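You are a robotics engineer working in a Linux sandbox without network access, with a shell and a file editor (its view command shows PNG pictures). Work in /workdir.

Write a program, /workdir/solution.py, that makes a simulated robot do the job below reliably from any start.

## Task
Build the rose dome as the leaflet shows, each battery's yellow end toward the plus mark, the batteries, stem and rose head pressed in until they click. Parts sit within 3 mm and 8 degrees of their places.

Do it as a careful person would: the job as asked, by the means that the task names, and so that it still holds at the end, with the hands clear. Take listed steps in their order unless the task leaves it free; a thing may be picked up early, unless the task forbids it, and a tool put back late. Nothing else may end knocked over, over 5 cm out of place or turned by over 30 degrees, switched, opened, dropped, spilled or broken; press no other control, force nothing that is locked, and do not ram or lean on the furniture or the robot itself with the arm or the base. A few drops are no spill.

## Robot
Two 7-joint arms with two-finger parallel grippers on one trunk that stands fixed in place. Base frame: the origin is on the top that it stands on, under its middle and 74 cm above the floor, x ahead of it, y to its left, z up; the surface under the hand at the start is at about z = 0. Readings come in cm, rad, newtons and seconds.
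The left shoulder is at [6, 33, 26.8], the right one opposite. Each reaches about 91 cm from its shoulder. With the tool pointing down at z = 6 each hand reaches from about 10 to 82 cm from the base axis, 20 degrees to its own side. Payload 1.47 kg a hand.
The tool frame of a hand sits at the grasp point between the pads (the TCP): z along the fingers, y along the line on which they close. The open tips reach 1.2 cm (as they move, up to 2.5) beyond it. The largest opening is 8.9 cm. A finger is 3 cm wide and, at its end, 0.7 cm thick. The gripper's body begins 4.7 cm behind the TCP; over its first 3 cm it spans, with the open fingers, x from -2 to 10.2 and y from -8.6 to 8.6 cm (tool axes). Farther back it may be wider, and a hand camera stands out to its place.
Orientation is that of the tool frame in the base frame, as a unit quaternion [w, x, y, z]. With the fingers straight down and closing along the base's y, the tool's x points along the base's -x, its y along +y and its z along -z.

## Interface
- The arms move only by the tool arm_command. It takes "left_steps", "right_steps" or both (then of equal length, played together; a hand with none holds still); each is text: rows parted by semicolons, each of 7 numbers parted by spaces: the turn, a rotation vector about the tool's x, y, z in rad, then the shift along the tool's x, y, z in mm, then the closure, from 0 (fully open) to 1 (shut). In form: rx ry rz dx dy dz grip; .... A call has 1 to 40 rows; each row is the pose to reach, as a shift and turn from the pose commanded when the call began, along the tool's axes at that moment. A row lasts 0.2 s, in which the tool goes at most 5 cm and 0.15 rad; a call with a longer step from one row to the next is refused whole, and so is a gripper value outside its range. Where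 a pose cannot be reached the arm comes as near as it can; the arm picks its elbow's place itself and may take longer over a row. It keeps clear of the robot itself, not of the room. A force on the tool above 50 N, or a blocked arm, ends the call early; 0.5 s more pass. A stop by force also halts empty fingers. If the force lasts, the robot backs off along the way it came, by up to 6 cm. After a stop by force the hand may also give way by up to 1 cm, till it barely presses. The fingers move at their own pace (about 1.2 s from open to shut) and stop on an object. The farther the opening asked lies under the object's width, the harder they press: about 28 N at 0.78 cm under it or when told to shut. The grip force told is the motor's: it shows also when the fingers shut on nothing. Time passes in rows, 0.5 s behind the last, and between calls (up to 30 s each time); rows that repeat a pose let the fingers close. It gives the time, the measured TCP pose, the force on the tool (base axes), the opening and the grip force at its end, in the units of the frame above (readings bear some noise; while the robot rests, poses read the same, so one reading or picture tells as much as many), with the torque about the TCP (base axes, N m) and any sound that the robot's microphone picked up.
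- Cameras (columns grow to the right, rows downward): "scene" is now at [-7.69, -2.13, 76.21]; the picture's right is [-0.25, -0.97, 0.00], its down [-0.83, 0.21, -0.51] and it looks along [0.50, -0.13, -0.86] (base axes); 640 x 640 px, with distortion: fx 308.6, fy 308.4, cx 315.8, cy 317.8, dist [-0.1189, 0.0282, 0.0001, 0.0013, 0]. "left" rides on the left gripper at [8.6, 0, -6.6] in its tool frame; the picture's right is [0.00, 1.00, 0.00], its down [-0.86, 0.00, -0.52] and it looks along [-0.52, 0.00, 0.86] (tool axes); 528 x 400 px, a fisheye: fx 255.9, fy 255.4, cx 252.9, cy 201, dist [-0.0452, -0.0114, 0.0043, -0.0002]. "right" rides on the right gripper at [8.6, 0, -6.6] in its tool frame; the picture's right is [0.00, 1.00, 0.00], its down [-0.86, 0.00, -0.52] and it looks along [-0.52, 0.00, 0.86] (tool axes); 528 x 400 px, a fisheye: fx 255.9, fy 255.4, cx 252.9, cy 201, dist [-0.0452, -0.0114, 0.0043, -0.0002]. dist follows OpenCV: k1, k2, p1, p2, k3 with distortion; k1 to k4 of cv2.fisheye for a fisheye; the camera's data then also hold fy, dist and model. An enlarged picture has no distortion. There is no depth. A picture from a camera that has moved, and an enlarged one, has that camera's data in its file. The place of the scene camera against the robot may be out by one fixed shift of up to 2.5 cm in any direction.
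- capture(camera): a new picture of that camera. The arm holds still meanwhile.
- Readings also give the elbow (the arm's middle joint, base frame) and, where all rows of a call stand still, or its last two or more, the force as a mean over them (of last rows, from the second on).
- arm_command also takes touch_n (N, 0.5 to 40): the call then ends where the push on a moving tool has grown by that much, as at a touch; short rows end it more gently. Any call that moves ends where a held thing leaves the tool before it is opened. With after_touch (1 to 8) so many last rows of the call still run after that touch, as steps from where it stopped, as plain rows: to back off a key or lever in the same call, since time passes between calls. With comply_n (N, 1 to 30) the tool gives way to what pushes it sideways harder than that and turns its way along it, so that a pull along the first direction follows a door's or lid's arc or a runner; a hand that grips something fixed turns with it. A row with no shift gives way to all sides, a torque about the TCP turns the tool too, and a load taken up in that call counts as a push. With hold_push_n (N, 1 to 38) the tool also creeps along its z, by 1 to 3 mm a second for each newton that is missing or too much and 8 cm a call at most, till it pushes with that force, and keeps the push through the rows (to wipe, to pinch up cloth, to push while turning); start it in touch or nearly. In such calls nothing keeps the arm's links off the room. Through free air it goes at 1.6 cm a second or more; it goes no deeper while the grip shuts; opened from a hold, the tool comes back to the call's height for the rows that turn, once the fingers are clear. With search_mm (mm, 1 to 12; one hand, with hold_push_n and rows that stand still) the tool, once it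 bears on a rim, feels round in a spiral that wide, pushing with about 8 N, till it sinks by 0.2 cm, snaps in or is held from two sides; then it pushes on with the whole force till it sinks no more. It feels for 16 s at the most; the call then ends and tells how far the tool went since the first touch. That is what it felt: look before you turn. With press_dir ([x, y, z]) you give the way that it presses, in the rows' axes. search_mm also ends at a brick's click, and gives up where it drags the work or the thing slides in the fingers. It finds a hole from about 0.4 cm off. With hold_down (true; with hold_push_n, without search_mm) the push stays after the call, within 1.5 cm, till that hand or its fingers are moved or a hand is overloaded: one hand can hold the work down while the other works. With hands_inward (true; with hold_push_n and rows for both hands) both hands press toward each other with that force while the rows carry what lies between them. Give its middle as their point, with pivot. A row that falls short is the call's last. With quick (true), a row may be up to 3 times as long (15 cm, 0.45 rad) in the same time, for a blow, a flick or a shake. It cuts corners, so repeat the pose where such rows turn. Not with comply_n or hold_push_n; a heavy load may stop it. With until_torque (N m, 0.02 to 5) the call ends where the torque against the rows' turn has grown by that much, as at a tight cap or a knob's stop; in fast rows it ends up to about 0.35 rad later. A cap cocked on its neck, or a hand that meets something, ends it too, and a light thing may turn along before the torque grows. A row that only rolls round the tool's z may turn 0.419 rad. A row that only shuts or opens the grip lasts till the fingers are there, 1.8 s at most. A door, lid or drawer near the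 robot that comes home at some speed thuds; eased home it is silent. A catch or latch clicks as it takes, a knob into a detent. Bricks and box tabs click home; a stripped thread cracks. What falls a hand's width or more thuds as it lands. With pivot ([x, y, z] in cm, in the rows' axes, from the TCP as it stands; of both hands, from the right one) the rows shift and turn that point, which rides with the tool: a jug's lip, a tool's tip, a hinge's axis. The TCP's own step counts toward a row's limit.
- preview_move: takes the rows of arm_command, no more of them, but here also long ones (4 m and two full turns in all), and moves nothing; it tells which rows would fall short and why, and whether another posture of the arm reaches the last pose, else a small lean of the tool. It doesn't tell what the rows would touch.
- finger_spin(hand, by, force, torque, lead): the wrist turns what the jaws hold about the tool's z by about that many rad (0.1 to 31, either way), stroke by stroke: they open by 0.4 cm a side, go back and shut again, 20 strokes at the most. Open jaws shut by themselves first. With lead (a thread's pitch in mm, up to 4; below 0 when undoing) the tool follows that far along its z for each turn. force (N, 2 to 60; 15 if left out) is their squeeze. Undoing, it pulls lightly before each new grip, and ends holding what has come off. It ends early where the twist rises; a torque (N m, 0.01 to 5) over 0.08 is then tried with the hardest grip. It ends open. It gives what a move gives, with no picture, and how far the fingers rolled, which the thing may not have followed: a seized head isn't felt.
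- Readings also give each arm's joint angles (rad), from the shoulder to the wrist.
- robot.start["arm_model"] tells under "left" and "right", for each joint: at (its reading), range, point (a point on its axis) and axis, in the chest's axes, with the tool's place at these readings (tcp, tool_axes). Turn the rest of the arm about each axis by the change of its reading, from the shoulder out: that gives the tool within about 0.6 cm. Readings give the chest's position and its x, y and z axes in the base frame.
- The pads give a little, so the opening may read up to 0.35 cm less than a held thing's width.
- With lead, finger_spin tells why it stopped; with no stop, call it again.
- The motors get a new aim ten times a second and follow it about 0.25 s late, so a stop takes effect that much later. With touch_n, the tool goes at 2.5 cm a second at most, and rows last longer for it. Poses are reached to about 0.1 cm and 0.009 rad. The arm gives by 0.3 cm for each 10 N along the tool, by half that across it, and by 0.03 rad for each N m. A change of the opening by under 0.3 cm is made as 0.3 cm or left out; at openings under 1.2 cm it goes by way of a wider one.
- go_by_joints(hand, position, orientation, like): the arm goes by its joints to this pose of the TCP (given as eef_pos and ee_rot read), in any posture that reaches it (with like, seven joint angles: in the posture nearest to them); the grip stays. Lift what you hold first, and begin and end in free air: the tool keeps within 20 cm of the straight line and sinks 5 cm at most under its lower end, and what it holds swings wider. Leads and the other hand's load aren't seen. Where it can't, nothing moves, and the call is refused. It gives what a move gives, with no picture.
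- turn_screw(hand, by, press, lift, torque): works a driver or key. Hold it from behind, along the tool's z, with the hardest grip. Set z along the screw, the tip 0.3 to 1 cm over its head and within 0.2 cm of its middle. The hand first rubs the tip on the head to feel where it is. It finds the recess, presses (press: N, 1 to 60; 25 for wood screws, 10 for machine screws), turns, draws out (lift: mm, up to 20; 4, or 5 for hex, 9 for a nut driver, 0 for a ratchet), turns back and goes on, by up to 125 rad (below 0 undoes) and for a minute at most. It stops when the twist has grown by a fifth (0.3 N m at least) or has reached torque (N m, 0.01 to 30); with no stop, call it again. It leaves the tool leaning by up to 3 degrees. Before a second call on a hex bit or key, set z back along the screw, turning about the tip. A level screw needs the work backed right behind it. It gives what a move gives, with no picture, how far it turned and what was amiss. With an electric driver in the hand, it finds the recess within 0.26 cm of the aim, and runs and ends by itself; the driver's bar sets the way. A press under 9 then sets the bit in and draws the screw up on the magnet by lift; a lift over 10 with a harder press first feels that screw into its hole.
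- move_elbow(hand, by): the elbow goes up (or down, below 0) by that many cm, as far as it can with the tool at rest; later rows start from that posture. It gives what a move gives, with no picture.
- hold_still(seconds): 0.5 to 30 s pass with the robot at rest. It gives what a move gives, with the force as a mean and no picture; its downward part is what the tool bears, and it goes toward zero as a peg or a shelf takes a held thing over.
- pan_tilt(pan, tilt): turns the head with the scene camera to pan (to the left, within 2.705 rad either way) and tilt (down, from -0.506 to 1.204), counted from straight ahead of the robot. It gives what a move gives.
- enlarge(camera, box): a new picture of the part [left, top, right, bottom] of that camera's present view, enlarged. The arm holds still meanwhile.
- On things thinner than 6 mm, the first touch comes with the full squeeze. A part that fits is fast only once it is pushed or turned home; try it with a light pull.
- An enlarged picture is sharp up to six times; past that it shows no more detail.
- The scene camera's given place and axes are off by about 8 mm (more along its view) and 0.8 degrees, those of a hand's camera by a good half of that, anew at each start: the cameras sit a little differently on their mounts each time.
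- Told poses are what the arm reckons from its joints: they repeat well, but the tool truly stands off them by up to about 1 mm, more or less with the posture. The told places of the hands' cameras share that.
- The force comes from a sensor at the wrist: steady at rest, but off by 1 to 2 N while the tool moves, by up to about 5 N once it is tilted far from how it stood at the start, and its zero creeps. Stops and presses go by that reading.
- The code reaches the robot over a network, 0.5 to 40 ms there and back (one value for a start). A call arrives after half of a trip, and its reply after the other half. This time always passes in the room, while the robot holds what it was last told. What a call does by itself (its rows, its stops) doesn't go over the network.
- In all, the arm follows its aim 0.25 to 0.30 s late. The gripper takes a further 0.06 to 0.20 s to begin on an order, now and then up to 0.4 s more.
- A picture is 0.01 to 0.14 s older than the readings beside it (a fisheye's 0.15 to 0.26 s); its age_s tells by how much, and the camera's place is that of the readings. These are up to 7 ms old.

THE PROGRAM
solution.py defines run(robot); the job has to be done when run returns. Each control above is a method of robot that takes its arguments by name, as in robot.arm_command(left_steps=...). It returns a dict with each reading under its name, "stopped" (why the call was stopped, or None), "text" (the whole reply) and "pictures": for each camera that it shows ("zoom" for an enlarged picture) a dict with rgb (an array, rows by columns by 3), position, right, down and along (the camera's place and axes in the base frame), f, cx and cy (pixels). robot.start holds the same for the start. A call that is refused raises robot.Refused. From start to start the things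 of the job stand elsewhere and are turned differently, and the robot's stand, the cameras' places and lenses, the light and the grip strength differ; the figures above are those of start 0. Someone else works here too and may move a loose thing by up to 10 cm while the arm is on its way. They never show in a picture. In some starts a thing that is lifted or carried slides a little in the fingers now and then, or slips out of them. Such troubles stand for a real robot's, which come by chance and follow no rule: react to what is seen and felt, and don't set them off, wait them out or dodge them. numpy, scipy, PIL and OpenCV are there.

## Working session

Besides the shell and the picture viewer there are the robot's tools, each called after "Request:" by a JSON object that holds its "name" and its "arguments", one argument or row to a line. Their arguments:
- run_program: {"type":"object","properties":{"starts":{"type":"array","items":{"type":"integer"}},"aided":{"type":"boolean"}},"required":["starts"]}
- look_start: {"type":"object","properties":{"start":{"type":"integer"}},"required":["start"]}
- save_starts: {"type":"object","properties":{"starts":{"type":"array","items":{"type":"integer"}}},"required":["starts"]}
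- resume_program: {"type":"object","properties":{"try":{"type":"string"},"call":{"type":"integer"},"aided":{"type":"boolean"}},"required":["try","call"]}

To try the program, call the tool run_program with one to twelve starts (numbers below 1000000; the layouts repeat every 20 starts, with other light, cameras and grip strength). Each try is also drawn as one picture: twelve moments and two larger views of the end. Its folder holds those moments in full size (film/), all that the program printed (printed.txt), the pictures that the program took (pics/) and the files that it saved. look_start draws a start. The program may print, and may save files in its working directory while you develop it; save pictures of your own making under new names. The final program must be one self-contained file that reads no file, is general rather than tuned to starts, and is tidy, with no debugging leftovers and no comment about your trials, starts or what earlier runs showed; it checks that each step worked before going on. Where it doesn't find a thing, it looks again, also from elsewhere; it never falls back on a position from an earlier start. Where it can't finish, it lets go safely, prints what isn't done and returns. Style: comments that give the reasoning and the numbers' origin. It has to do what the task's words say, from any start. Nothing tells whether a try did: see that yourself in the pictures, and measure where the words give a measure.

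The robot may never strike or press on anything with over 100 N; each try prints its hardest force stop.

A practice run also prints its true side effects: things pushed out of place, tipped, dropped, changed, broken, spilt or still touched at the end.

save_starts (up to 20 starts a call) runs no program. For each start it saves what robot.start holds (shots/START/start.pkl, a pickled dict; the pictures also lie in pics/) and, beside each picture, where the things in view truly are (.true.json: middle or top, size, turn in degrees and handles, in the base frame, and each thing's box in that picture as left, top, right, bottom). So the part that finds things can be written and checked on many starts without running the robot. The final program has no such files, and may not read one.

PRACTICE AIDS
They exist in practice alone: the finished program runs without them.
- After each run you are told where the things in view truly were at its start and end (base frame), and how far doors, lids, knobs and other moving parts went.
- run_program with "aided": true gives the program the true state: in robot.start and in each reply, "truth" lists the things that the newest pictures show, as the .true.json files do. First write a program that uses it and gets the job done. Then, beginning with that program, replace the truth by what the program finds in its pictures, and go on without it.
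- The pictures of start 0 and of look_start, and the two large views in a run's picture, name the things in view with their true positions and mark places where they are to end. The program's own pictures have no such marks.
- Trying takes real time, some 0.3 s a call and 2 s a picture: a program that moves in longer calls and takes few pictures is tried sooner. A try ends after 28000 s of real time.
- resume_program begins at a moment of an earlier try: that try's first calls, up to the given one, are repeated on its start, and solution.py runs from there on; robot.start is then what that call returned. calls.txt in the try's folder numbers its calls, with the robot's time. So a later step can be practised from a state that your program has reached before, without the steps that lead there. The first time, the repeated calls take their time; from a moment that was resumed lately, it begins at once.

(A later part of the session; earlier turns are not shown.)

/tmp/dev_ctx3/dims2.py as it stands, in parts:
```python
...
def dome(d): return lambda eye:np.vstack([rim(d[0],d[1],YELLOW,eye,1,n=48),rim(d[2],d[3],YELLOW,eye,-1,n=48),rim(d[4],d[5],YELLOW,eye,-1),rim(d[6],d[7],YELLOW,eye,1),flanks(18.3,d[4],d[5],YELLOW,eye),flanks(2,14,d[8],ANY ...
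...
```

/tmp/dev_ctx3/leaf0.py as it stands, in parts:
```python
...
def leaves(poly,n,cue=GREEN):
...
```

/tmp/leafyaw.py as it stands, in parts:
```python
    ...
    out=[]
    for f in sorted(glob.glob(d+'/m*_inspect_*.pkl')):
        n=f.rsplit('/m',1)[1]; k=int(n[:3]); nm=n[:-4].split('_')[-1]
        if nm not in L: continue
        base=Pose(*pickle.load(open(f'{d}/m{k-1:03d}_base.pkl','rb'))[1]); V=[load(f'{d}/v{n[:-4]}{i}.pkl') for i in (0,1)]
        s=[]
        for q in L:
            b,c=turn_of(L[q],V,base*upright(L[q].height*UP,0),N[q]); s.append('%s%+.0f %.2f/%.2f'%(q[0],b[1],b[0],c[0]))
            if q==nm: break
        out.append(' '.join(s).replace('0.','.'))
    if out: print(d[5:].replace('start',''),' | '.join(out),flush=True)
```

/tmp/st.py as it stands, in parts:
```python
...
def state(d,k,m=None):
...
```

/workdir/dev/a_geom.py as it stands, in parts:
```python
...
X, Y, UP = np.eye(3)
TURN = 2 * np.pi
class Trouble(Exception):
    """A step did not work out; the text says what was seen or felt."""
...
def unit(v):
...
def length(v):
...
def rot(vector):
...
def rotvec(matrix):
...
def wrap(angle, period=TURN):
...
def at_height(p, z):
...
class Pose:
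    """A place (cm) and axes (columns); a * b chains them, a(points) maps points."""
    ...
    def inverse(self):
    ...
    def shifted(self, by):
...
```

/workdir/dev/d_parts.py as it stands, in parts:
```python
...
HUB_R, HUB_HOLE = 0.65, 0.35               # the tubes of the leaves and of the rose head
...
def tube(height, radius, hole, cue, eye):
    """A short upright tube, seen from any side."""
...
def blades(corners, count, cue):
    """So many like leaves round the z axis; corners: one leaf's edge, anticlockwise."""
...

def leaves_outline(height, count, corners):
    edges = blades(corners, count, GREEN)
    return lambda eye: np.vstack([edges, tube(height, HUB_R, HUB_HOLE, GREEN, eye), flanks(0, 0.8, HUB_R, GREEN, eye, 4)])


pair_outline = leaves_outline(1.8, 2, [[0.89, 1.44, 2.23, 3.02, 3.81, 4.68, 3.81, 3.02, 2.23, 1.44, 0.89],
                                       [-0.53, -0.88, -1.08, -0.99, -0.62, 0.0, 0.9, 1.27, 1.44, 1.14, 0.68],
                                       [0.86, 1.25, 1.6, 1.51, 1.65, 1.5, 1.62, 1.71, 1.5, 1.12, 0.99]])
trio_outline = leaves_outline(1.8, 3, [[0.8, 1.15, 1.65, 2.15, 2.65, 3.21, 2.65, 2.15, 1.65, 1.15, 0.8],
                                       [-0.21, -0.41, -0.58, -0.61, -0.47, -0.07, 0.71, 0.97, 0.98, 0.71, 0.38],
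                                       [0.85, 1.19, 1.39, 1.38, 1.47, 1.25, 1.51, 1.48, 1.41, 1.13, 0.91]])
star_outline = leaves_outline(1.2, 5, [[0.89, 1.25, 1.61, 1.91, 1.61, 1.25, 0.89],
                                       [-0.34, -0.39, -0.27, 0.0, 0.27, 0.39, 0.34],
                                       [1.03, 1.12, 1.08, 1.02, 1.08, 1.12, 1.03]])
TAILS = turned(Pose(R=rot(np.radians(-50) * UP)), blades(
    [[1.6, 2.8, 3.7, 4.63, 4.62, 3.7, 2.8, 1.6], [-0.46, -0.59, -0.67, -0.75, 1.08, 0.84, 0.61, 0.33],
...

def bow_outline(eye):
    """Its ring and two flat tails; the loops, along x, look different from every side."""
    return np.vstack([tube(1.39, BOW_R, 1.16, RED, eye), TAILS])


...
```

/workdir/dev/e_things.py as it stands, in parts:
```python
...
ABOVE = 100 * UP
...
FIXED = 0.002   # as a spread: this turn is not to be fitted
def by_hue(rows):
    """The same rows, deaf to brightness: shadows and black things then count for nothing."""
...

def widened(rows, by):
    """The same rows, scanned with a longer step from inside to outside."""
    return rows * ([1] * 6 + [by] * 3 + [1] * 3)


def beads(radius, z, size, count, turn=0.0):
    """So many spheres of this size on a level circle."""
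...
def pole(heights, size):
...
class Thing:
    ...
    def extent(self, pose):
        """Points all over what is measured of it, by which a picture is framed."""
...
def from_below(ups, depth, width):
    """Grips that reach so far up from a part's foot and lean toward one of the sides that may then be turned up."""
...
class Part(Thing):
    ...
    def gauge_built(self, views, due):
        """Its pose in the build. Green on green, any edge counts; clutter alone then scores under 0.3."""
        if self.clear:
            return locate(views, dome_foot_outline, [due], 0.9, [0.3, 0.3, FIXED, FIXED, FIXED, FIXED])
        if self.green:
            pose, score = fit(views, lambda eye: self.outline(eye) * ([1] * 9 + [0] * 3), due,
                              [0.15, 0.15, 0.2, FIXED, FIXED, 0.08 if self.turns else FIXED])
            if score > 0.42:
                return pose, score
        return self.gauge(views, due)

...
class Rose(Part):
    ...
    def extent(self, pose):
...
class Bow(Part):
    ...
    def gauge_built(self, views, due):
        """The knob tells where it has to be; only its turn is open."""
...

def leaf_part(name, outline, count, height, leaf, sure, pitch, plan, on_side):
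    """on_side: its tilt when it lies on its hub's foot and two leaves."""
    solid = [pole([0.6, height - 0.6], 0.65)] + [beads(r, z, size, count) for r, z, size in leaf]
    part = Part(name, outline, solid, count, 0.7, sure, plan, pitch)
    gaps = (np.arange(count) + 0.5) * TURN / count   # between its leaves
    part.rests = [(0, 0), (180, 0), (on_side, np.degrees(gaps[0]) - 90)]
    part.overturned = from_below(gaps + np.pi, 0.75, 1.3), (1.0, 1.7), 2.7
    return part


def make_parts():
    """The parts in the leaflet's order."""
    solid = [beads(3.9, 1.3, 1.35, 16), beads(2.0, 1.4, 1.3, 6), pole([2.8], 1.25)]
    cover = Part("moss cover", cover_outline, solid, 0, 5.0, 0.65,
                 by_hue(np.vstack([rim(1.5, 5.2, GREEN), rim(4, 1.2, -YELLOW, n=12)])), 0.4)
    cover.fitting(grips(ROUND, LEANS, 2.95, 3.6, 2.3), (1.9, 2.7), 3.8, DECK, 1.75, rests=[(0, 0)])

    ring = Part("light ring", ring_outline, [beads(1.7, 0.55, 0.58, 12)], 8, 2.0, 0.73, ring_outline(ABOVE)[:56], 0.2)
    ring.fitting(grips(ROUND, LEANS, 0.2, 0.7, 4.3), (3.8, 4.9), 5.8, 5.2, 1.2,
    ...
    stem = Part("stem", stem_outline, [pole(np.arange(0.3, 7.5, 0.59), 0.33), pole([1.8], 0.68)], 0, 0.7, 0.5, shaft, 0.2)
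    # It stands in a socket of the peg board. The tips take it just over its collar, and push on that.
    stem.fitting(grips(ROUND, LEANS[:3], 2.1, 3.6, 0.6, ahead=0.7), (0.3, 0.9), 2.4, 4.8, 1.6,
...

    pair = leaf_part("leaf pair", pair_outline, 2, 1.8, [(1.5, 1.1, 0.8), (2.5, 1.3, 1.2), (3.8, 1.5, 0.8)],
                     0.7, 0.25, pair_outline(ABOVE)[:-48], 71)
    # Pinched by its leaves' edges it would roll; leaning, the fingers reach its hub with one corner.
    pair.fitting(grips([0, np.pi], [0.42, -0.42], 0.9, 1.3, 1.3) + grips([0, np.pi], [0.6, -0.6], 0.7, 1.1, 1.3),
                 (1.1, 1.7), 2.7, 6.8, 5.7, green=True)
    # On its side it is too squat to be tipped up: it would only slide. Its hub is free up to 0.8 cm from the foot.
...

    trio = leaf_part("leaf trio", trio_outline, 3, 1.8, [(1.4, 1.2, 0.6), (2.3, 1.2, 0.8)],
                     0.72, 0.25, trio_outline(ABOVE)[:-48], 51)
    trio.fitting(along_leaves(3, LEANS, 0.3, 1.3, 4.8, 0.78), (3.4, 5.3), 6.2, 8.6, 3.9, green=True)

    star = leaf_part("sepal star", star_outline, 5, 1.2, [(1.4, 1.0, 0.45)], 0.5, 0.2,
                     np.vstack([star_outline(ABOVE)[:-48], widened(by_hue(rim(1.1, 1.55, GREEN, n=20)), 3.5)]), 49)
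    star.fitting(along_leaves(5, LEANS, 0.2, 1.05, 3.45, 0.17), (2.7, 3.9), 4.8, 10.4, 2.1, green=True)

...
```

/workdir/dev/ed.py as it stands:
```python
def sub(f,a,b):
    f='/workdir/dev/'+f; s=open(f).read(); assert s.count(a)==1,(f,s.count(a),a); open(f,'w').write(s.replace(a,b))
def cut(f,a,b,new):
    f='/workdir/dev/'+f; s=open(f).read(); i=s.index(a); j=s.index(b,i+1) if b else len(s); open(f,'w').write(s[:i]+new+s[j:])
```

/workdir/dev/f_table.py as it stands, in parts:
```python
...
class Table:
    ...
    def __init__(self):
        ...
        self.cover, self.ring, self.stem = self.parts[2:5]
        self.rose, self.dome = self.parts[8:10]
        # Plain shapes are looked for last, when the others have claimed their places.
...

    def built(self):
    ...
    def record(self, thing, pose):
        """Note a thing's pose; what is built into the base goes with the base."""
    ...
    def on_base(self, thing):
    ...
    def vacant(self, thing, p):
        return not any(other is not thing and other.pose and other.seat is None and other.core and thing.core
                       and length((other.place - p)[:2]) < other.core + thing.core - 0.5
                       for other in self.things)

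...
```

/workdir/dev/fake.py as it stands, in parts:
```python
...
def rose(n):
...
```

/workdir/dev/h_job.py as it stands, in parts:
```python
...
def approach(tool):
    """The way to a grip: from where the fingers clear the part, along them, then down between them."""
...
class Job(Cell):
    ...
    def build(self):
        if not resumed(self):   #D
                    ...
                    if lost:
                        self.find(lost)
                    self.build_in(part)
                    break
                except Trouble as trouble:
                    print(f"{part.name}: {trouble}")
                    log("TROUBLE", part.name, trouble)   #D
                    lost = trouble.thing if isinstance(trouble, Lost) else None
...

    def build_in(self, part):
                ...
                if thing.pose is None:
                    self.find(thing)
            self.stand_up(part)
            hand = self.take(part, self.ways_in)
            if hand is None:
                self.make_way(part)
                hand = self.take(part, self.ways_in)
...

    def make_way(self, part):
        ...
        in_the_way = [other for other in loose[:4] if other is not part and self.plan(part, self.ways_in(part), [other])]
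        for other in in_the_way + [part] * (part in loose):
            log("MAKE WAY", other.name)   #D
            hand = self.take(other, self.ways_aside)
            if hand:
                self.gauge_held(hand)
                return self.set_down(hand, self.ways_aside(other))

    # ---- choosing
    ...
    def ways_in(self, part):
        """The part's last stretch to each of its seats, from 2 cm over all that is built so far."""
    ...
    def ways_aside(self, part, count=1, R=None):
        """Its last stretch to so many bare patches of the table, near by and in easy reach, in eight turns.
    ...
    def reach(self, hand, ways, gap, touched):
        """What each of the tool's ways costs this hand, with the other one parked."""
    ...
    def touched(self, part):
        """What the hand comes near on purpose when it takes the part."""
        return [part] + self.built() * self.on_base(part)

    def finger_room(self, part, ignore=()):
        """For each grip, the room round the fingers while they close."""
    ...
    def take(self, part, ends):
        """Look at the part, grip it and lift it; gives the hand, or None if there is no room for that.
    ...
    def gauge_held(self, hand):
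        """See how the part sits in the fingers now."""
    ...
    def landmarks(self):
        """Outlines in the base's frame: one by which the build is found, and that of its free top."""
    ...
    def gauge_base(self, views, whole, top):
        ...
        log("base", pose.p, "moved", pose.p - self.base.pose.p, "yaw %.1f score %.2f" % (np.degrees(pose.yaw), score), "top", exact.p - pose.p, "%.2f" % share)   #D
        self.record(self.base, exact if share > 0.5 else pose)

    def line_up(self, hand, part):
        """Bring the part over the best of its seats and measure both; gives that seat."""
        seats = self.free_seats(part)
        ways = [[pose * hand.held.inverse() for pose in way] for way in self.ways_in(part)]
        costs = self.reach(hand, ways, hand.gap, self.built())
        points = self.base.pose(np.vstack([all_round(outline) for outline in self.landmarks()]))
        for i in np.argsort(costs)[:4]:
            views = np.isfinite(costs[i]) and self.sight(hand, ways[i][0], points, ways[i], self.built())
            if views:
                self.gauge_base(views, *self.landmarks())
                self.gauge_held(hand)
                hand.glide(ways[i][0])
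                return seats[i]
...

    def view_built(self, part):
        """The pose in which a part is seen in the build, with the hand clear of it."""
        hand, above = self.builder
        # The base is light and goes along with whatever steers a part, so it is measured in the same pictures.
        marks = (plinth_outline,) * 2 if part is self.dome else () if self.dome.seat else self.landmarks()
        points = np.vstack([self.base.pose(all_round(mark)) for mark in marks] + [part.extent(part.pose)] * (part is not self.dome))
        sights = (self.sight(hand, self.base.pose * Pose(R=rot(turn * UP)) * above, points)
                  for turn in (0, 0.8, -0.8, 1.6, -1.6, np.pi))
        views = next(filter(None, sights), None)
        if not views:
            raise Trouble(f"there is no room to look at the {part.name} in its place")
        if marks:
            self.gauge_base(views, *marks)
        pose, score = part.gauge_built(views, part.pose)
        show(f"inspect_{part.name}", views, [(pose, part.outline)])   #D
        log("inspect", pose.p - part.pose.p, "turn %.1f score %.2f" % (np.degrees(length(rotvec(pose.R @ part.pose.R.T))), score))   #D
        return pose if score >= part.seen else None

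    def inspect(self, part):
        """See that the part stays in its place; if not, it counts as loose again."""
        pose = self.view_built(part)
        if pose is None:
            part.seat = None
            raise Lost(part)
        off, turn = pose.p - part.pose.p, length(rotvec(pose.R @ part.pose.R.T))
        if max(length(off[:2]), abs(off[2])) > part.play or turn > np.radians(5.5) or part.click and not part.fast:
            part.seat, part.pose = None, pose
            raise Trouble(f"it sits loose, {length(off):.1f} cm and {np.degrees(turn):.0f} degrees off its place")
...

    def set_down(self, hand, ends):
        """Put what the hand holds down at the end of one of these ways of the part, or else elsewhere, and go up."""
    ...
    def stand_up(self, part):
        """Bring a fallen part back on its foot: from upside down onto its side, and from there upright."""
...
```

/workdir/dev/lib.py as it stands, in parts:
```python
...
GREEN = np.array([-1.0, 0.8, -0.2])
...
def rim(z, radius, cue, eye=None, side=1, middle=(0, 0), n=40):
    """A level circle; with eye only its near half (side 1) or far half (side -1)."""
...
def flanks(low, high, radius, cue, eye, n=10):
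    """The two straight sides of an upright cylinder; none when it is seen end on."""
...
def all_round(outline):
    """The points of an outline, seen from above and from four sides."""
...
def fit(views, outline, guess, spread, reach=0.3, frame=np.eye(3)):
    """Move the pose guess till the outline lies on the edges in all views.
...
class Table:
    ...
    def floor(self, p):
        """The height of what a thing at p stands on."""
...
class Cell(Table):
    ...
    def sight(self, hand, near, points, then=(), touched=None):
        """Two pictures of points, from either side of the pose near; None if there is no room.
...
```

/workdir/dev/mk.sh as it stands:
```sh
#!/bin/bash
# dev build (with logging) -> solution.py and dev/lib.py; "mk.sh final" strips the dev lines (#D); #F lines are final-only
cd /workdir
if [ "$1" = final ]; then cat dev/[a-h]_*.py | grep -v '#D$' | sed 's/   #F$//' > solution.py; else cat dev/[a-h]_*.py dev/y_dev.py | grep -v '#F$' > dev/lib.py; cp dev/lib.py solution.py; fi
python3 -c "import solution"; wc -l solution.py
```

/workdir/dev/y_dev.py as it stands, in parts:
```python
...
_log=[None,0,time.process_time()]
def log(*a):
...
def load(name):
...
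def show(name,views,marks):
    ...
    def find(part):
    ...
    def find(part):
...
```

```bash
cd /workdir && python3 - <<'EOF'
s=open('/tmp/leafyaw.py').read()
s=s.replace("m*_inspect_*.pkl","m*_held_*.pkl").replace("if nm not in L: continue","if nm not in('trio','star','head') or not os.path.exists(f'{d}/m{k-1:03d}_base.pkl'): continue")
s=s.replace("V=[load(f'{d}/v{n[:-4]}{i}.pkl') for i in (0,1)]","V=[load(f'{d}/v{k-1:03d}_base{i}.pkl') for i in (0,1)]")
s=s.replace("            b,c=turn_of","            if q==nm: break\n            b,c=turn_of").replace("            if q==nm: break\n        out","        out")
open('/tmp/leafyaw2.py','w').write(s)
EOF
python3 /tmp/leafyaw2.py '051*' '050*' '047*' 2>&1 | cut -c1-250
```

```text
047_130 p-1 .68/.30 | p-1 .66/.39 t-2 .58/.39 | p-1 .64/.38 t-3 .47/.35 s-1 .63/.32
047_131 p-0 .60/.20 | p+0 .72/.30 t+0 .63/.34 | p-1 .45/.40 t-0 .58/.39 s-3 .80/.53
047_132 p-0 .59/.18 | p-1 .42/.25 t+0 .68/.30 | p-1 .52/.41 t+1 .57/.39 s+0 .71/.36
047_133 p+1 .75/.24 | p+0 .59/.24 t-1 .60/.25 | p-0 .61/.34 t-1 .60/.35 s-1 .85/.45
047_135 p+1 .75/.22 | p+1 .39/.28 t-0 .70/.29 | p+0 .57/.43 t-2 .47/.40 s-2 .88/.34
047_136 p+4 .81/.27 | p+5 .59/.29 t-2 .70/.32 | p+4 .58/.36 t-5 .59/.39 s-2 .88/.32
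047_137 p+0 .87/.28 | p+1 .69/.32 t-0 .70/.34 | p+3 .49/.34 t+0 .66/.35 s+0 .66/.35
047_138 p+3 .76/.24 | p+3 .65/.29 t-3 .62/.35 | p+2 .71/.40 t-3 .57/.33 s-0 .79/.42
047_139 p-1 .82/.31 | p-5 .41/.23 t-1 .66/.30 | p-1 .75/.34 t+1 .61/.36 s-1 .70/.37
050_140 p+0 .54/.19 | p-0 .45/.28 t-1 .64/.33 | p+1 .45/.34 t-3 .46/.29 s+0 .71/.36
050_141 p+0 .81/.26 | p+0 .50/.23 t-1 .74/.30 | p+0 .81/.46 t-0 .66/.37 s-0 .77/.37
050_142 p+4 .69/.28 | p+4 .59/.25 t-1 .67/.38 | p+5 .45/.33 t-1 .53/.38 s-1 .85/.35
050_143 p-2 .67/.27 | p-1 .58/.33 t-1 .61/.39 | p-0 .55/.39 t-0 .62/.35 s-4 .63/.36
050_144 p-0 .65/.24 | p-0 .55/.29 t-1 .59/.37 | p-0 .68/.39 t-1 .66/.32 s-2 .79/.40
050_145 p+0 .81/.18 | p-0 .57/.30 t-4 .62/.35 | p-0 .59/.30 t-1 .55/.37 s-0 .62/.39
050_146 p+0 .73/.28 | p+1 .58/.20 | p+0 .46/.25 t-1 .60/.29 | p-0 .71/.35 t-3 .52/.45 s-1 .68/.28
050_147 p+0 .44/.19 | p+0 .56/.25 t-0 .73/.28 | p+1 .46/.34 t+0 .65/.39 s-1 .68/.37
050_148 p-2 .57/.19 | p-3 .54/.27 t-1 .69/.33 | p-2 .74/.35 t-2 .66/.40 s-3 .72/.35
050_149 p-1 .59/.23 | p-0 .78/.31 t-1 .69/.36 | p-1 .72/.37 t-1 .60/.39 s-1 .79/.42
050_153 p+0 .64/.23 | p-1 .57/.25 t-0 .74/.28 | p-0 .51/.39 t-1 .60/.33 s-1 .85/.40
050_158 p-5 .80/.25 | p-5 .50/.32 t-5 .61/.29 | p-5 .81/.32 t-5 .60/.34 s-2 .71/.38
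051_2401 p+15 .65/.30 | p+16 .43/.27 t-1 .66/.34 | p+16 .47/.39 t-0 .65/.38 s+0 .71/.44
051_2407 p-10 .86/.24 | p-9 .76/.24 | p-9 .49/.27 t-2 .72/.34 | p-10 .54/.36 t-2 .70/.34 s-0 .82/.37
051_2504 p-0 .57/.25 | p-0 .55/.23 | p-0 .61/.28 t-1 .71/.31 | p-1 .57/.34 t+0 .58/.43 s+0 .66/.38
051_2505 p-0 .78/.22 | p+0 .65/.27 t-2 .62/.37 | p+0 .63/.35 t+1 .66/.38 s-2 .72/.35
051_2509 p+0 .66/.24 | p+2 .63/.25 t+14 .67/.26 | p+4 .49/.34 t+11 .46/.31 s-0 .65/.37
```

```bash
cd /workdir
python3 - <<'EOF'
import sys; sys.path.insert(0,'dev')
from ed import *
# --- leaves
sub('d_parts.py','''def leaves_outline(height, count, corners):
    edges = blades(corners, count, GREEN)
    return lambda eye: np.vstack([edges, tube(height, HUB_R, HUB_HOLE, GREEN, eye), flanks(0, 0.8, HUB_R, GREEN, eye, 4)])


pair_outline = leaves_outline(1.8, 2, [[0.89, 1.44, 2.23, 3.02, 3.81, 4.68, 3.81, 3.02, 2.23, 1.44, 0.89],
                                       [-0.53, -0.88, -1.08, -0.99, -0.62, 0.0, 0.9, 1.27, 1.44, 1.14, 0.68],
                                       [0.86, 1.25, 1.6, 1.51, 1.65, 1.5, 1.62, 1.71, 1.5, 1.12, 0.99]])
trio_outline = leaves_outline(1.8, 3, [[0.8, 1.15, 1.65, 2.15, 2.65, 3.21, 2.65, 2.15, 1.65, 1.15, 0.8],
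                                       [-0.21, -0.41, -0.58, -0.61, -0.47, -0.07, 0.71, 0.97, 0.98, 0.71, 0.38],
                                       [0.85, 1.19, 1.39, 1.38, 1.47, 1.25, 1.51, 1.48, 1.41, 1.13, 0.91]])
star_outline = leaves_outline(1.2, 5, [[0.89, 1.25, 1.61, 1.91, 1.61, 1.25, 0.89],
                                       [-0.34, -0.39, -0.27, 0.0, 0.27, 0.39, 0.34],
                                       [1.03, 1.12, 1.08, 1.02, 1.08, 1.12, 1.03]])
''','''PAIR = blades([[0.89, 1.44, 2.23, 3.02, 3.81, 4.68, 3.81, 3.02, 2.23, 1.44, 0.89],
               [-0.53, -0.88, -1.08, -0.99, -0.62, 0.0, 0.9, 1.27, 1.44, 1.14, 0.68],
               [0.86, 1.25, 1.6, 1.51, 1.65, 1.5, 1.62, 1.71, 1.5, 1.12, 0.99]], 2, GREEN)
TRIO = blades([[0.8, 1.15, 1.65, 2.15, 2.65, 3.21, 2.65, 2.15, 1.65, 1.15, 0.8],
               [-0.21, -0.41, -0.58, -0.61, -0.47, -0.07, 0.71, 0.97, 0.98, 0.71, 0.38],
               [0.85, 1.19, 1.39, 1.38, 1.47, 1.25, 1.51, 1.48, 1.41, 1.13, 0.91]], 3, GREEN)
STAR = blades([[0.89, 1.25, 1.61, 1.91, 1.61, 1.25, 0.89],
               [-0.34, -0.39, -0.27, 0.0, 0.27, 0.39, 0.34],
               [1.03, 1.12, 1.08, 1.02, 1.08, 1.12, 1.03]], 5, GREEN)
''')
sub('d_parts.py','''def bow_outline(eye):''','''def leaves_outline(edges, height, eye):
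    return np.vstack([edges, tube(height, HUB_R, HUB_HOLE, GREEN, eye), flanks(0, 0.8, HUB_R, GREEN, eye, 4)])


def bow_outline(eye):''')
cut('e_things.py','def leaf_part(','def make_parts','''class Leaves(Part):
    """So many leaves round a hub that slides down the stem; on_side: its tilt on the hub's foot and two leaves."""

    green = True

    def __init__(self, name, edges, count, height, leaf, sure, pitch, on_side, blot=()):
        outline = partial(leaves_outline, edges, height)
        solid = [pole([0.6, height - 0.6], 0.65)] + [beads(r, z, size, count) for r, z, size in leaf]
        super().__init__(name, outline, solid, count, 0.7, sure, np.vstack([outline(ABOVE)[:-48], *blot]), pitch)
        gaps = (np.arange(count) + 0.5) * TURN / count   # between its leaves
        self.edges = edges
        self.rests = [(0, 0), (180, 0), (on_side, np.degrees(gaps[0]) - 90)]
        self.overturned = from_below(gaps + np.pi, 0.75, 1.3), (1.0, 1.7), 2.7

    def twisted(self, views):
        """Its pose if it is clearly seen turned on the stem by over 6 degrees; the task allows 8.

        The hub looks the same at any turn, so only the leaves are fitted. Clutter alone scores up to 0.4.
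        """
        half = np.pi / self.turns
        fits = [fit(views, lambda eye: colourless(self.edges), self.pose * Pose(R=rot(turn * UP)),
                    [0.05, 0.05, 0.08, FIXED, FIXED, 0.05], 0.2) for turn in np.arange(-half, half, 0.09)]
        straight = [score for pose, score in fits if abs(wrap(pose.yaw - self.pose.yaw, 2 * half)) < np.radians(6)]
        pose, score = max(fits, key=lambda found: found[1])
        log("  leaves", self.name, "%.0f %.2f %.2f" % (np.degrees(wrap(pose.yaw - self.pose.yaw, 2 * half)), score, max(straight, default=0)))   #D
        return pose if score > max(straight + [0.35]) + 0.1 else None


''')
sub('e_things.py','''    pair = leaf_part("leaf pair", pair_outline, 2, 1.8, [(1.5, 1.1, 0.8), (2.5, 1.3, 1.2), (3.8, 1.5, 0.8)],
                     0.7, 0.25, pair_outline(ABOVE)[:-48], 71)
''','''    pair = Leaves("leaf pair", PAIR, 2, 1.8, [(1.5, 1.1, 0.8), (2.5, 1.3, 1.2), (3.8, 1.5, 0.8)], 0.7, 0.25, 71)
''')
sub('e_things.py','2.7, 6.8, 5.7, green=True)','2.7, 6.8, 5.7)')
sub('e_things.py','''    trio = leaf_part("leaf trio", trio_outline, 3, 1.8, [(1.4, 1.2, 0.6), (2.3, 1.2, 0.8)],
                     0.72, 0.25, trio_outline(ABOVE)[:-48], 51)
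''','''    trio = Leaves("leaf trio", TRIO, 3, 1.8, [(1.4, 1.2, 0.6), (2.3, 1.2, 0.8)], 0.72, 0.25, 51)
''')
sub('e_things.py','6.2, 8.6, 3.9, green=True)','6.2, 8.6, 3.9)')
sub('e_things.py','''    star = leaf_part("sepal star", star_outline, 5, 1.2, [(1.4, 1.0, 0.45)], 0.5, 0.2,
                     np.vstack([star_outline(ABOVE)[:-48], widened(by_hue(rim(1.1, 1.55, GREEN, n=20)), 3.5)]), 49)
''','''    # From far up its small leaves blur, so it is also scanned as a green blot.
    star = Leaves("sepal star", STAR, 5, 1.2, [(1.4, 1.0, 0.45)], 0.5, 0.2, 49,
                  [widened(by_hue(rim(1.1, 1.55, GREEN, n=20)), 3.5)])
''')
sub('e_things.py','4.8, 10.4, 2.1, green=True)','4.8, 10.4, 2.1)')
sub('e_things.py','''def widened(''','''def colourless(rows):
    """The same rows, for which any change of colour counts."""
    return rows * ([1] * 9 + [0] * 3)


def widened(''')
sub('e_things.py','lambda eye: self.outline(eye) * ([1] * 9 + [0] * 3), due,','lambda eye: colourless(self.outline(eye)), due,')
sub('f_table.py','''        self.rose, self.dome = self.parts[8:10]''','''        self.leaves, self.rose, self.dome = self.parts[5:8], *self.parts[8:10]''')
sub('f_table.py','''        return not any(other is not thing and other.pose and other.seat is None and other.core and thing.core
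                       and length((other.place - p)[:2]) < other.core + thing.core - 0.5
                       for other in self.things)''','''        """Whether no other thing has been seen where this one would stand; only the base may have loose parts on it."""
        rivals = [self.cover, self.dome] if thing is self.base else self.things
        return not any(other is not thing and other.pose and other.seat is None and other.core and thing.core
                       and length((other.place - p)[:2]) < other.core + thing.core - 0.5 for other in rivals)''')
# --- job
sub('h_job.py','''                        self.find(lost)
                    self.build_in(part)
''','''                        self.find(lost)
                    for earlier in self.parts[:self.parts.index(part)]:
                        if earlier.seat is None:   # it has had to come off again
                            self.build_in(earlier)
                    self.build_in(part)
''')
sub('h_job.py','''                    self.find(thing)
            self.stand_up(part)''','''                    self.find(thing)
            for other in self.parts[:self.parts.index(part):-1]:
                if other.pose and self.on_base(other) and not self.put_aside(other):
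                    raise Trouble(f"no hand has room to take the {other.name} off the base")
            self.stand_up(part)''')
sub('h_job.py','''        for other in in_the_way + [part] * (part in loose):
            log("MAKE WAY", other.name)   #D
            hand = self.take(other, self.ways_aside)
            if hand:
                self.gauge_held(hand)
                return self.set_down(hand, self.ways_aside(other))
''','''        return any(self.put_aside(other) for other in in_the_way + [part] * (part in loose))
''')
sub('h_job.py','''    def set_down(self, hand, ends):''','''    def put_aside(self, part):
        """Bring a part to a bare patch of the table; False if there is no room to take it."""
        log("MAKE WAY", part.name)   #D
        hand = self.take(part, self.ways_aside)
        if hand:
            self.gauge_held(hand)
            self.set_down(hand, self.ways_aside(part))
        return hand is not None

    def set_down(self, hand, ends):''')
sub('h_job.py','''        return [part] + self.built() * self.on_base(part)
''','''        return [thing for thing in self.things if thing.pose and self.on_base(thing)] if self.on_base(part) else [part]
''')
sub('h_job.py','''        self.record(self.base, exact if share > 0.5 else pose)
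''','''        self.record(self.base, exact if share > 0.5 else pose)
        if not self.rose.seat:
            self.mind_leaves(views)

    def mind_leaves(self, views):
        """Whatever touches the upper leaves may turn the lower ones; then all from there up count as loose again."""
        poses = {part: part.twisted(views) for part in self.leaves if part.seat}
        lowest = next((part for part, pose in poses.items() if pose), None)
        if lowest:
            for part, pose in poses.items():
                if part.height >= lowest.height:
                    part.seat, part.pose = None, pose or part.pose
            raise Trouble(f"the {lowest.name} sits turned on the stem")
''')
cut('h_job.py','    def view_built(self, part):','    def inspect(self, part):','''    def view_built(self, part):
        """The pose in which a part is seen in the build, with the hand clear of it; from up to three sides if need be."""
        hand, above = self.builder
        if part is self.dome:   # from nearer than 14 cm to its axis, the edge of its shoulder shows right beside its foot
            out = at_height(above(hand.camera.p), 0)
            above = above.shifted(14 * unit(out) - out)
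        # The base is light and goes along with whatever steers a part, so it is measured in the same pictures.
        marks = (plinth_outline,) * 2 if part is self.dome else () if self.dome.seat else self.landmarks()
        points = np.vstack([self.base.pose(all_round(mark)) for mark in marks] + [part.extent(part.pose)] * (part is not self.dome))
        sights = (self.sight(hand, self.base.pose * Pose(R=rot(turn * UP)) * above, points)
                  for turn in (0, 0.8, -0.8, 1.6, -1.6, np.pi))
        found = []
        for views in islice(filter(None, sights), 3):
            if marks:
                self.gauge_base(views, *marks)
            pose, score = part.gauge_built(views, part.pose)
            show(f"inspect_{part.name}", views, [(pose, part.outline)])   #D
            log("inspect", pose.p - part.pose.p, "turn %.1f score %.2f" % (np.degrees(length(rotvec(pose.R @ part.pose.R.T))), score))   #D
            found.append((score, self.base.pose.inverse() * pose))
            if score > (0.6 if part is self.dome else 0.44):
                break
        if not found:
            raise Trouble(f"there is no room to look at the {part.name} in its place")
        score, pose = max(found, key=lambda one: one[0])
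        return self.base.pose * pose if score >= part.seen else None

''')
EOF
head -30 dev/a_geom.py; grep -n "pair_outline\|trio_outline\|star_outline" dev/[a-h]_*.py
```

```text
from copy import copy
from functools import cached_property, partial

import cv2
import numpy as np
from scipy import ndimage
from scipy.optimize import least_squares
from scipy.sparse.csgraph import dijkstra
from scipy.spatial.transform import Rotation

# ---------------------------------------------------------------- geometry

X, Y, UP = np.eye(3)
TURN = 2 * np.pi


class Trouble(Exception):
    """A step did not work out; the text says what was seen or felt."""


class Lost(Trouble):
    """A thing is not where it should be, and has to be looked for."""

    def __init__(self, thing, how="is gone from where it was"):
        super().__init__(f"the {thing.name} {how}")
        self.thing = thing


def unit(v):
    v = np.asarray(v, float)
```

```bash
cd /workdir && for s in 2402 2411 2403; do echo "## $s"; grep -E "^(=====|TROUBLE|TRUE|size up|plan|gauge|closed|held|lowered|SEARCH|DROPPED|MAKE|inspect|  press)" runs/051_start$s/log.txt | awk '/===== stem/{p=1} /===== leaf/{p=0} p' | cut -c1-170 | uniq | head -34; done
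```

```text
## 2402
===== stem 370.4
plan stem 48 [(1.6, 'l', -0.0, 0.99), (1.6, 'l', -0.0, 0.99), (1.6, 'l', -0.0, 1.0)]
plan stem 47 [(1.5, 'l', -0.0, 1.05), (1.5, 'l', -0.0, 1.05), (1.5, 'l', -0.0, 1.04)]
gauge [50.34 48.21  1.2 ] moved [-0.12 -0.14  0.  ] yaw 0.0 tilt 0.0 score 0.91
closed 0.61 26.6 off [-0.    0.   -0.01] F [0.4 0.2 1. ]
DROPPED stem [33.17 18.32 11.09] [1.13 0.34 0.  ]
TROUBLE stem the stem was dropped
===== stem 405.5
size up stem [30.78 28.09  1.56] tilt 1 score 0.14
size up stem [31.05 23.66  3.91] tilt 119 score 0.00
size up stem [39.42 24.28  0.83] tilt 94 score 0.71
TRUE stem ([37.2, 28.0, 0.5], 94)
plan stem 1 [(10.3, 'l', 1.05, 0.44)]
gauge [39.15 24.62  0.82] moved [-0.26  0.35 -0.02] yaw -59.4 tilt 94.0 score 0.72
closed 0.0 21.3 off [ 0.02 -0.01  0.18] F [0.3 0.3 0.2]
TROUBLE stem the fingers closed to 0.0 cm, and not on it
===== stem 535.1
plan stem 1 [(13.0, 'l', 1.05, 0.42)]
plan stem 1 [(12.9, 'l', 1.05, 0.42)]
gauge [39.16 24.65  0.76] moved [ 0.    0.02 -0.05] yaw -59.4 tilt 94.0 score 0.78
closed 0.0 22.6 off [ 0.01 -0.04  0.23] F [0.3 0.3 0.1]
TROUBLE stem the fingers closed to 0.0 cm, and not on it
===== stem 568.5
plan stem 1 [(16.1, 'l', 1.05, 0.37)]
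plan stem 1 [(16.0, 'l', 1.05, 0.37)]
gauge [39.17 24.65  0.77] moved [ 0.01 -0.    0.01] yaw -59.4 tilt 93.9 score 0.78
closed 0.0 22.6 off [ 0.   -0.01  0.21] F [0.4 0.5 0.1]
TROUBLE stem the fingers closed to 0.0 cm, and not on it
===== stem 602.3
plan stem 1 [(18.5, 'l', 1.05, 0.38)]
plan stem 1 [(18.4, 'l', 1.05, 0.38)]
gauge [39.16 24.64  0.76] moved [-0.01 -0.   -0.01] yaw -59.4 tilt 93.9 score 0.78
closed 0.0 22.1 off [0.   0.05 0.22] F [0.4 0.3 0.2]
TROUBLE stem the fingers closed to 0.0 cm, and not on it
## 2411
===== stem 359.4
plan stem 44 [(1.8, 'l', -0.0, 0.97), (1.9, 'l', -0.0, 0.98), (1.9, 'l', -0.0, 1.0)]
plan stem 44 [(1.5, 'l', -0.0, 1.07), (1.5, 'l', -0.0, 1.07), (1.5, 'l', -0.0, 1.06)]
gauge [53.09 42.16  1.22] moved [-0.06 -0.02  0.02] yaw 0.0 tilt 0.0 score 0.97
closed 0.61 26.9 off [0.02 0.04 0.  ] F [ 0.2 -0.1  0.3]
DROPPED stem [39.29  5.8  12.08] [ 0.03  1.07 -0.  ]
TROUBLE stem the stem was dropped
===== stem 406.6
size up stem [42.17 -3.06  4.09] tilt 113 score 0.11
size up stem [51.08 18.07  0.82] tilt 93 score 0.67
TRUE stem ([47.1, 19.3, 0.5], 94)
plan stem 9 [(8.9, 'r', -1.35, 0.06), (9.6, 'r', -1.2, 0.04), (10.7, 'l', -1.2, 0.04)]
plan stem 9 [(8.7, 'r', -1.35, 0.06), (9.4, 'r', -1.2, 0.04), (10.7, 'r', -1.5, 0.08)]
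gauge [50.72 18.14  0.73] moved [-0.36  0.07 -0.08] yaw -18.9 tilt 93.4 score 0.85
plan stem 9 [(9.5, 'r', -1.35, -0.04), (10.2, 'r', -1.2, -0.06), (11.7, 'r', -1.5, -0.02)]
gauge [50.66 18.18  0.79] moved [-0.06  0.04  0.06] yaw -18.9 tilt 93.4 score 0.84
TROUBLE stem the fingers met something on their way down
===== stem 512.4
plan stem 9 [(10.9, 'r', -1.2, -0.1), (12.3, 'r', -1.5, -0.06), (12.5, 'r', 1.2, -0.1)]
plan stem 9 [(11.2, 'r', -1.2, -0.1), (12.6, 'r', -1.5, -0.06), (12.8, 'l', -1.2, -0.1)]
gauge [50.64 18.15  0.78] moved [-0.02 -0.02 -0.01] yaw -18.9 tilt 93.4 score 0.83
TROUBLE stem the fingers met something on their way down
===== stem 540.3
plan stem 9 [(12.1, 'r', -1.5, -0.04), (12.3, 'r', 1.2, -0.08), (12.3, 'r', 1.05, -0.11)]
plan stem 9 [(12.3, 'r', -1.5, -0.04), (12.5, 'r', 1.2, -0.08), (12.5, 'r', 1.05, -0.11)]
gauge [50.68 18.16  0.77] moved [ 0.04  0.   -0.02] yaw -18.9 tilt 93.4 score 0.86
TROUBLE stem the fingers met something on their way down
===== stem 568.8
plan stem 9 [(12.4, 'r', 1.2, -0.09), (12.4, 'r', 1.05, -0.11), (12.4, 'r', -1.35, -0.06)]
plan stem 9 [(12.6, 'r', 1.2, -0.09), (12.6, 'r', 1.05, -0.11), (12.8, 'r', -1.35, -0.06)]
gauge [51.04 18.01  0.82] moved [ 0.36 -0.15  0.05] yaw -18.9 tilt 93.4 score 0.72
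TROUBLE stem the fingers met something on their way down
===== stem 596.8
plan stem 9 [(10.1, 'r', 1.05, 0.07), (10.2, 'r', -1.35, 0.11), (10.9, 'r', -1.2, 0.09)]
## 2403
===== stem 359.6
plan stem 48 [(1.5, 'l', -0.0, 1.04), (1.5, 'l', -0.0, 1.05), (1.5, 'l', -0.0, 1.06)]
gauge [47.69 44.04  1.1 ] moved [ 0.03 -0.16 -0.1 ] yaw -0.0 tilt 0.0 score 0.97
closed 0.56 27.4 off [-0.02 -0.01  0.02] F [0.1 0.3 0.6]
DROPPED stem [45.23 23.75 10.41] [0.01 0.57 0.  ]
TROUBLE stem the stem was dropped
===== stem 392.4
size up stem [40.54 18.23  3.91] tilt 119 score 0.00
size up stem [49.71 23.29  0.93] tilt 90 score 0.30
size up stem [38.84 27.32  2.21] tilt 104 score 0.71
TRUE stem ([35.2, 25.5, 1.2], 104)
plan stem 0 []
MAKE WAY stem
plan stem 0 []
TROUBLE stem no hand has room to take it and build it in
===== stem 497.9
plan stem 0 []
MAKE WAY stem
plan stem 0 []
TROUBLE stem no hand has room to take it and build it in
===== stem 505.0
plan stem 0 []
MAKE WAY stem
plan stem 0 []
TROUBLE stem no hand has room to take it and build it in
===== stem 512.0
plan stem 0 []
MAKE WAY stem
plan stem 0 []
TROUBLE stem no hand has room to take it and build it in
===== stem 518.9
plan stem 0 []
MAKE WAY stem
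plan stem 0 []
```

```bash
cd /workdir && for d in runs/051_start24* runs/049_start2[024]*; do grep -E "^(=====|TROUBLE|plan stem|gauge|closed)" $d/log.txt | awk -v d=${d#runs/} '/===== stem/{p=1} /===== leaf/{p=0} p&&/^plan/{pl=$4 $5 $6 $7} p&&/^gauge/{g=$0; sub(/moved.*tilt/,"tilt",g)} p&&(/^closed/||/met some/)&&g!~/tilt 0/{print d,pl,g,"|",$0}' | cut -c1-190 | uniq | head -7; done; grep -n "arm_command" runs/051_start2402/calls.txt | awk -F'[ :]+' '$3>520 && $3<537' | cut -c1-400 | head; sed -n 1,3p runs/051_start2402/calls.txt | cut -c1-300
```

```text
051_start2401 [(2.6,'l',-1.2,0.63), gauge [33.74 16.7   0.77] tilt 93.3 score 0.88 | closed 0.61 26.9 off [-0.05 -0.03 -0.03] F [0.1 0.1 0.2]
051_start2401 [(3.3,'l',-1.2,0.51), gauge [33.34 17.03  0.68] tilt 93.2 score 0.69 | closed 0.61 27.3 off [ 0.07 -0.01 -0.01] F [ 0.1 -0.1  0.5]
051_start2401 [(2.8,'l',-1.2,0.54), gauge [32.81 17.33  0.72] tilt 93.1 score 0.86 | closed 0.61 27.2 off [ 0.01  0.07 -0.04] F [ 0.2 -0.1  0.7]
051_start2402 [(10.3,'l',1.05,0.44)] gauge [39.15 24.62  0.82] tilt 94.0 score 0.72 | closed 0.0 21.3 off [ 0.02 -0.01  0.18] F [0.3 0.3 0.2]
051_start2402 [(12.9,'l',1.05,0.42)] gauge [39.16 24.65  0.76] tilt 94.0 score 0.78 | closed 0.0 22.6 off [ 0.01 -0.04  0.23] F [0.3 0.3 0.1]
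051_start2402 [(16.0,'l',1.05,0.37)] gauge [39.17 24.65  0.77] tilt 93.9 score 0.78 | closed 0.0 22.6 off [ 0.   -0.01  0.21] F [0.4 0.5 0.1]
051_start2402 [(18.4,'l',1.05,0.38)] gauge [39.16 24.64  0.76] tilt 93.9 score 0.78 | closed 0.0 22.1 off [0.   0.05 0.22] F [0.4 0.3 0.2]
051_start2402 [(21.0,'l',1.05,0.37)] gauge [39.16 24.63  0.77] tilt 93.9 score 0.77 | closed 0.0 22.8 off [-0.03 -0.02  0.2 ] F [0.5 0.4 0.1]
051_start2402 [(23.4,'l',1.05,0.38)] gauge [39.14 24.64  0.8 ] tilt 93.9 score 0.78 | closed 0.0 22.5 off [-0.    0.03  0.2 ] F [0.5 0.5 0. ]
051_start2407 [(2.8,'r',-1.35,0.6), gauge [47.9  -6.27  0.74] tilt 93.5 score 0.90 | closed 0.59 26.8 off [ 0.07 -0.03 -0.05] F [0.  0.1 0.1]
051_start2408 [(2.6,'r',-1.35,0.52), gauge [20.72 -8.64  0.79] tilt 93.8 score 0.81 | closed 0.6 26.9 off [ 0.08 -0.01  0.01] F [0.2 0.  0.1]
051_start2411 [(9.5,'r',-1.35,-0.04), gauge [50.66 18.18  0.79] tilt 93.4 score 0.84 | TROUBLE stem the fingers met something on their way down
051_start2411 [(11.2,'r',-1.2,-0.1), gauge [50.64 18.15  0.78] tilt 93.4 score 0.83 | TROUBLE stem the fingers met something on their way down
051_start2411 [(12.3,'r',-1.5,-0.04), gauge [50.68 18.16  0.77] tilt 93.4 score 0.86 | TROUBLE stem the fingers met something on their way down
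051_start2411 [(12.6,'r',1.2,-0.09), gauge [51.04 18.01  0.82] tilt 93.4 score 0.72 | TROUBLE stem the fingers met something on their way down
051_start2411 [(11.9,'r',1.05,-0.08), gauge [50.66 18.13  0.8 ] tilt 93.4 score 0.78 | closed 0.61 27.0 off [0.07 0.02 0.01] F [-0.6  0.7  0.9]
051_start2411 [(11.2,'r',-1.35,-0.14), gauge [50.93 18.15  0.76] tilt 93.5 score 0.54 | closed 0.61 27.4 off [-0.01  0.03  0.03] F [-0.3  0.8  0.2]
051_start2416 [(1.9,'l',-1.2,0.64), gauge [39.47 25.7   1.77] tilt 93.6 score 0.86 | closed 0.56 27.1 off [-0.02 -0.02 -0.04] F [-1.1  0.4 -0.5]
049_start2002 [(6.2,'r',1.2,0.48), gauge [ 26.27 -17.32   0.78] tilt 94.6 score 0.78 | closed 0.57 26.9 off [-0.01 -0.   -0.  ] F [-0.2 -0.3  0.1]
049_start2205 [(5.8,'l',1.2,0.64), gauge [ 29.53 -22.57   0.79] tilt 93.8 score 0.81 | closed 0.6 27.2 off [-0.08  0.02  0.06] F [0.9 0.2 0. ]
379:379 526.8 s arm_command
382:382 528.8 s arm_command
383:383 529.9 s arm_command
384:384 534.0 s arm_command
385:385 535.1 s arm_command
386:386 536.2 s arm_command
1 3.0 s arm_command
2 7.9 s arm_command
3 10.3 s go_by_joints
```

```bash
cd /workdir && python3 - <<'EOF'
import sys; sys.path.insert(0,'dev')
from ed import *
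sub('a_geom.py','from functools import cached_property, partial\n','from functools import cached_property, partial\nfrom itertools import islice\n')
EOF
grep -n "least_squares" dev/[a-h]_*.py; sh dev/mk.sh; cat > /tmp/t1.py <<'EOF'
import sys; sys.path.insert(0,'/tmp')
from st import *
lib._log[0]=open('/tmp/l.txt','w')
for s,k,m in ((2402,4,'take_stem'),(2411,4,'take_stem'),(2403,4,'rest_stem'),(2408,5,'take_pair'),(2407,5,'rest_pair'),(2416,5,'rest_pair')):
    j,p=state(f'/workdir/runs/051_start{s}',k,m)
    room=j.finger_room(p); takes=[approach(p.pose*g)[::2] for g,_ in p.grips]
    print(s,p.pose.p,np.degrees(p.pose.tilt).round(),'axis',p.pose.axis,'floor',j.floor(p.place),'base',j.base.place,'near',[(t.name,round(float(length(t.place-p.place)),1)) for t in j.things if t.pose and t is not p and length(t.place-p.place)<17]); print('   room',room)
    for h in j.hands:
        c=j.reach(h,takes,p.wide,j.touched(p)); ends=j.ways_in(p) if p.hold is not p.overturned else j.ways_aside(p); puts=[[q*g for q in w] for g,_ in p.grips for w in ends]
        e=j.reach(h,puts,np.mean(p.widths),j.built()).reshape(len(takes),-1).min(1); print('  ',h.name[0],'take',c.round(0),'put',e.round(0))
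EOF
python3 /tmp/t1.py
```

```text
dev/a_geom.py:8:from scipy.optimize import least_squares
2659 solution.py
2402 [39.14 24.64  0.8 ] 94.0 axis [-0.51  0.86 -0.07] floor 0.0 base [21.8  -1.47  0.  ] near [('peg board', 16.7), ('rest', 10.1), ('rose head', 7.8), ('leaf trio', 4.8)]
   room [ 0.1  -0.02 -0.33 -0.02 -0.15 -0.28  0.33  0.35 -0.29  0.35  0.16 -0.17  0.41  0.41  0.33  0.41  0.4   0.34]
   l take [inf inf inf inf inf inf inf inf inf inf inf inf  4. inf inf inf inf inf] put [ 1.  2. inf  1.  1.  2.  0.  1. inf  1.  1.  1.  0.  1. inf  1.  1.  1.]
   r take [inf inf inf inf inf inf inf inf inf inf inf inf inf inf inf inf inf inf] put [ 1.  2. inf  1.  1.  2.  0.  1. inf  1.  1.  1.  0.  0. inf  1.  1.  1.]
2411 [50.93 18.15  0.76] 93.0 axis [-0.94  0.33 -0.06] floor 0.0 base [36.27 -1.91  0.  ] near [('peg board', 15.5), ('rose head', 14.8)]
   room [ 0.09  0.12  0.16  0.12  0.14  0.16 -0.46 -0.46 -0.42 -0.46 -0.45 -0.43 -0.57 -0.57 -0.61 -0.57 -0.58 -0.6 ]
   l take [ 3.  3.  1.  3. inf  4.  3.  3.  1.  3. inf  3.  4.  3.  1.  4. inf  3.] put [ 1.  2. inf  1.  1.  2.  0.  2. inf  1.  1.  1.  1.  1. inf  1.  1.  1.]
   r take [2. 1. 1. 2. 1. 1. 2. 2. 1. 2. 1. 1. 2. 2. 1. 2. 1. 1.] put [ 1.  2. inf  1.  1.  2.  0.  1. inf  1.  1.  2.  0.  1. inf  1.  1.  2.]
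2403 [38.84 27.32  2.21] 104.0 axis [-0.88 -0.41 -0.25] floor 1.0 base [42.55  1.67  0.  ] near [('peg board', 9.8), ('rest', 13.9), ('rose head', 12.6), ('sepal star', 11.0)]
   room [-1. -1. -1. -1. -1. -1. -1. -1. -1. -1. -1. -1. -1. -1. -1. -1. -1. -1.]
   l take [inf inf  3. inf inf  3. inf inf  3. inf inf  4. inf inf inf inf inf inf] put [ 1.  2. inf  1.  1.  2.  1.  2. inf  1.  1.  1.  1.  1. inf  1.  1.  1.]
   r take [ 3.  2.  1.  2.  1.  1. inf  3.  2. inf  2.  2. inf inf inf inf inf inf] put [ 1.  2. inf  1.  1.  3.  1.  2. inf  1.  1.  1.  1.  1. inf  1.  1.  1.]
2408 [44.38 -7.79  0.54] 67.0 axis [0.69 0.6  0.39] floor 0.0 base [36.76  5.72  0.  ] near [('leaflet', 9.1), ('base', 15.5), ('moss cover', 15.6), ('battery', 13.3), ('light ring', 16.2), ('stem', 16.1)]
   room [ 0.45 -1.   -1.   -1.   -1.   -1.  ]
   l take [inf inf  2. inf  2. inf] put [2. 2. 2. 2. 2. 2.]
   r take [inf inf  2. inf  1. inf] put [3. 3. 3. 3. 3. 3.]
2407 [31.34 27.69  0.62] 66.0 axis [-0.39  0.83  0.4 ] floor 0.0 base [35.53 -5.88  0.  ] near [('peg board', 13.0), ('rose head', 10.4), ('sepal star', 16.7)]
   room [ 0.63 -1.    0.41 -1.   -1.   -1.  ]
   l take [ 4. inf  3. inf  3. inf] put [ 3.  3.  4.  4. inf inf]
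   r take [ 1. inf  1. inf  2. inf] put [1. 1. 2. 2. 2. 2.]
2416 [52.65 19.68  1.76] 177.0 axis [ 0.03 -0.04 -1.  ] floor 0.0 base [27.86 -2.37  0.  ] near []
   room [-0.45 -1.36 -0.58 -0.92 -0.76 -0.63 -0.9  -0.48 -1.09 -0.58 -0.54 -1.01 -0.45 -1.25 -0.45 -1.36 -0.86 -1.57]
   l take [inf inf inf inf inf inf  2. inf  2. inf  2. inf  4. inf inf inf inf inf] put [inf inf inf  2.  2.  1.  1.  1.  0.  0.  1.  0.  1.  1.  2.  1. inf inf]
   r take [inf inf inf inf inf inf inf inf inf inf inf inf inf inf inf inf inf inf] put [inf inf inf  2.  2.  1.  1.  0.  0.  1.  2.  1.  3.  2.  3.  2. inf inf]
```

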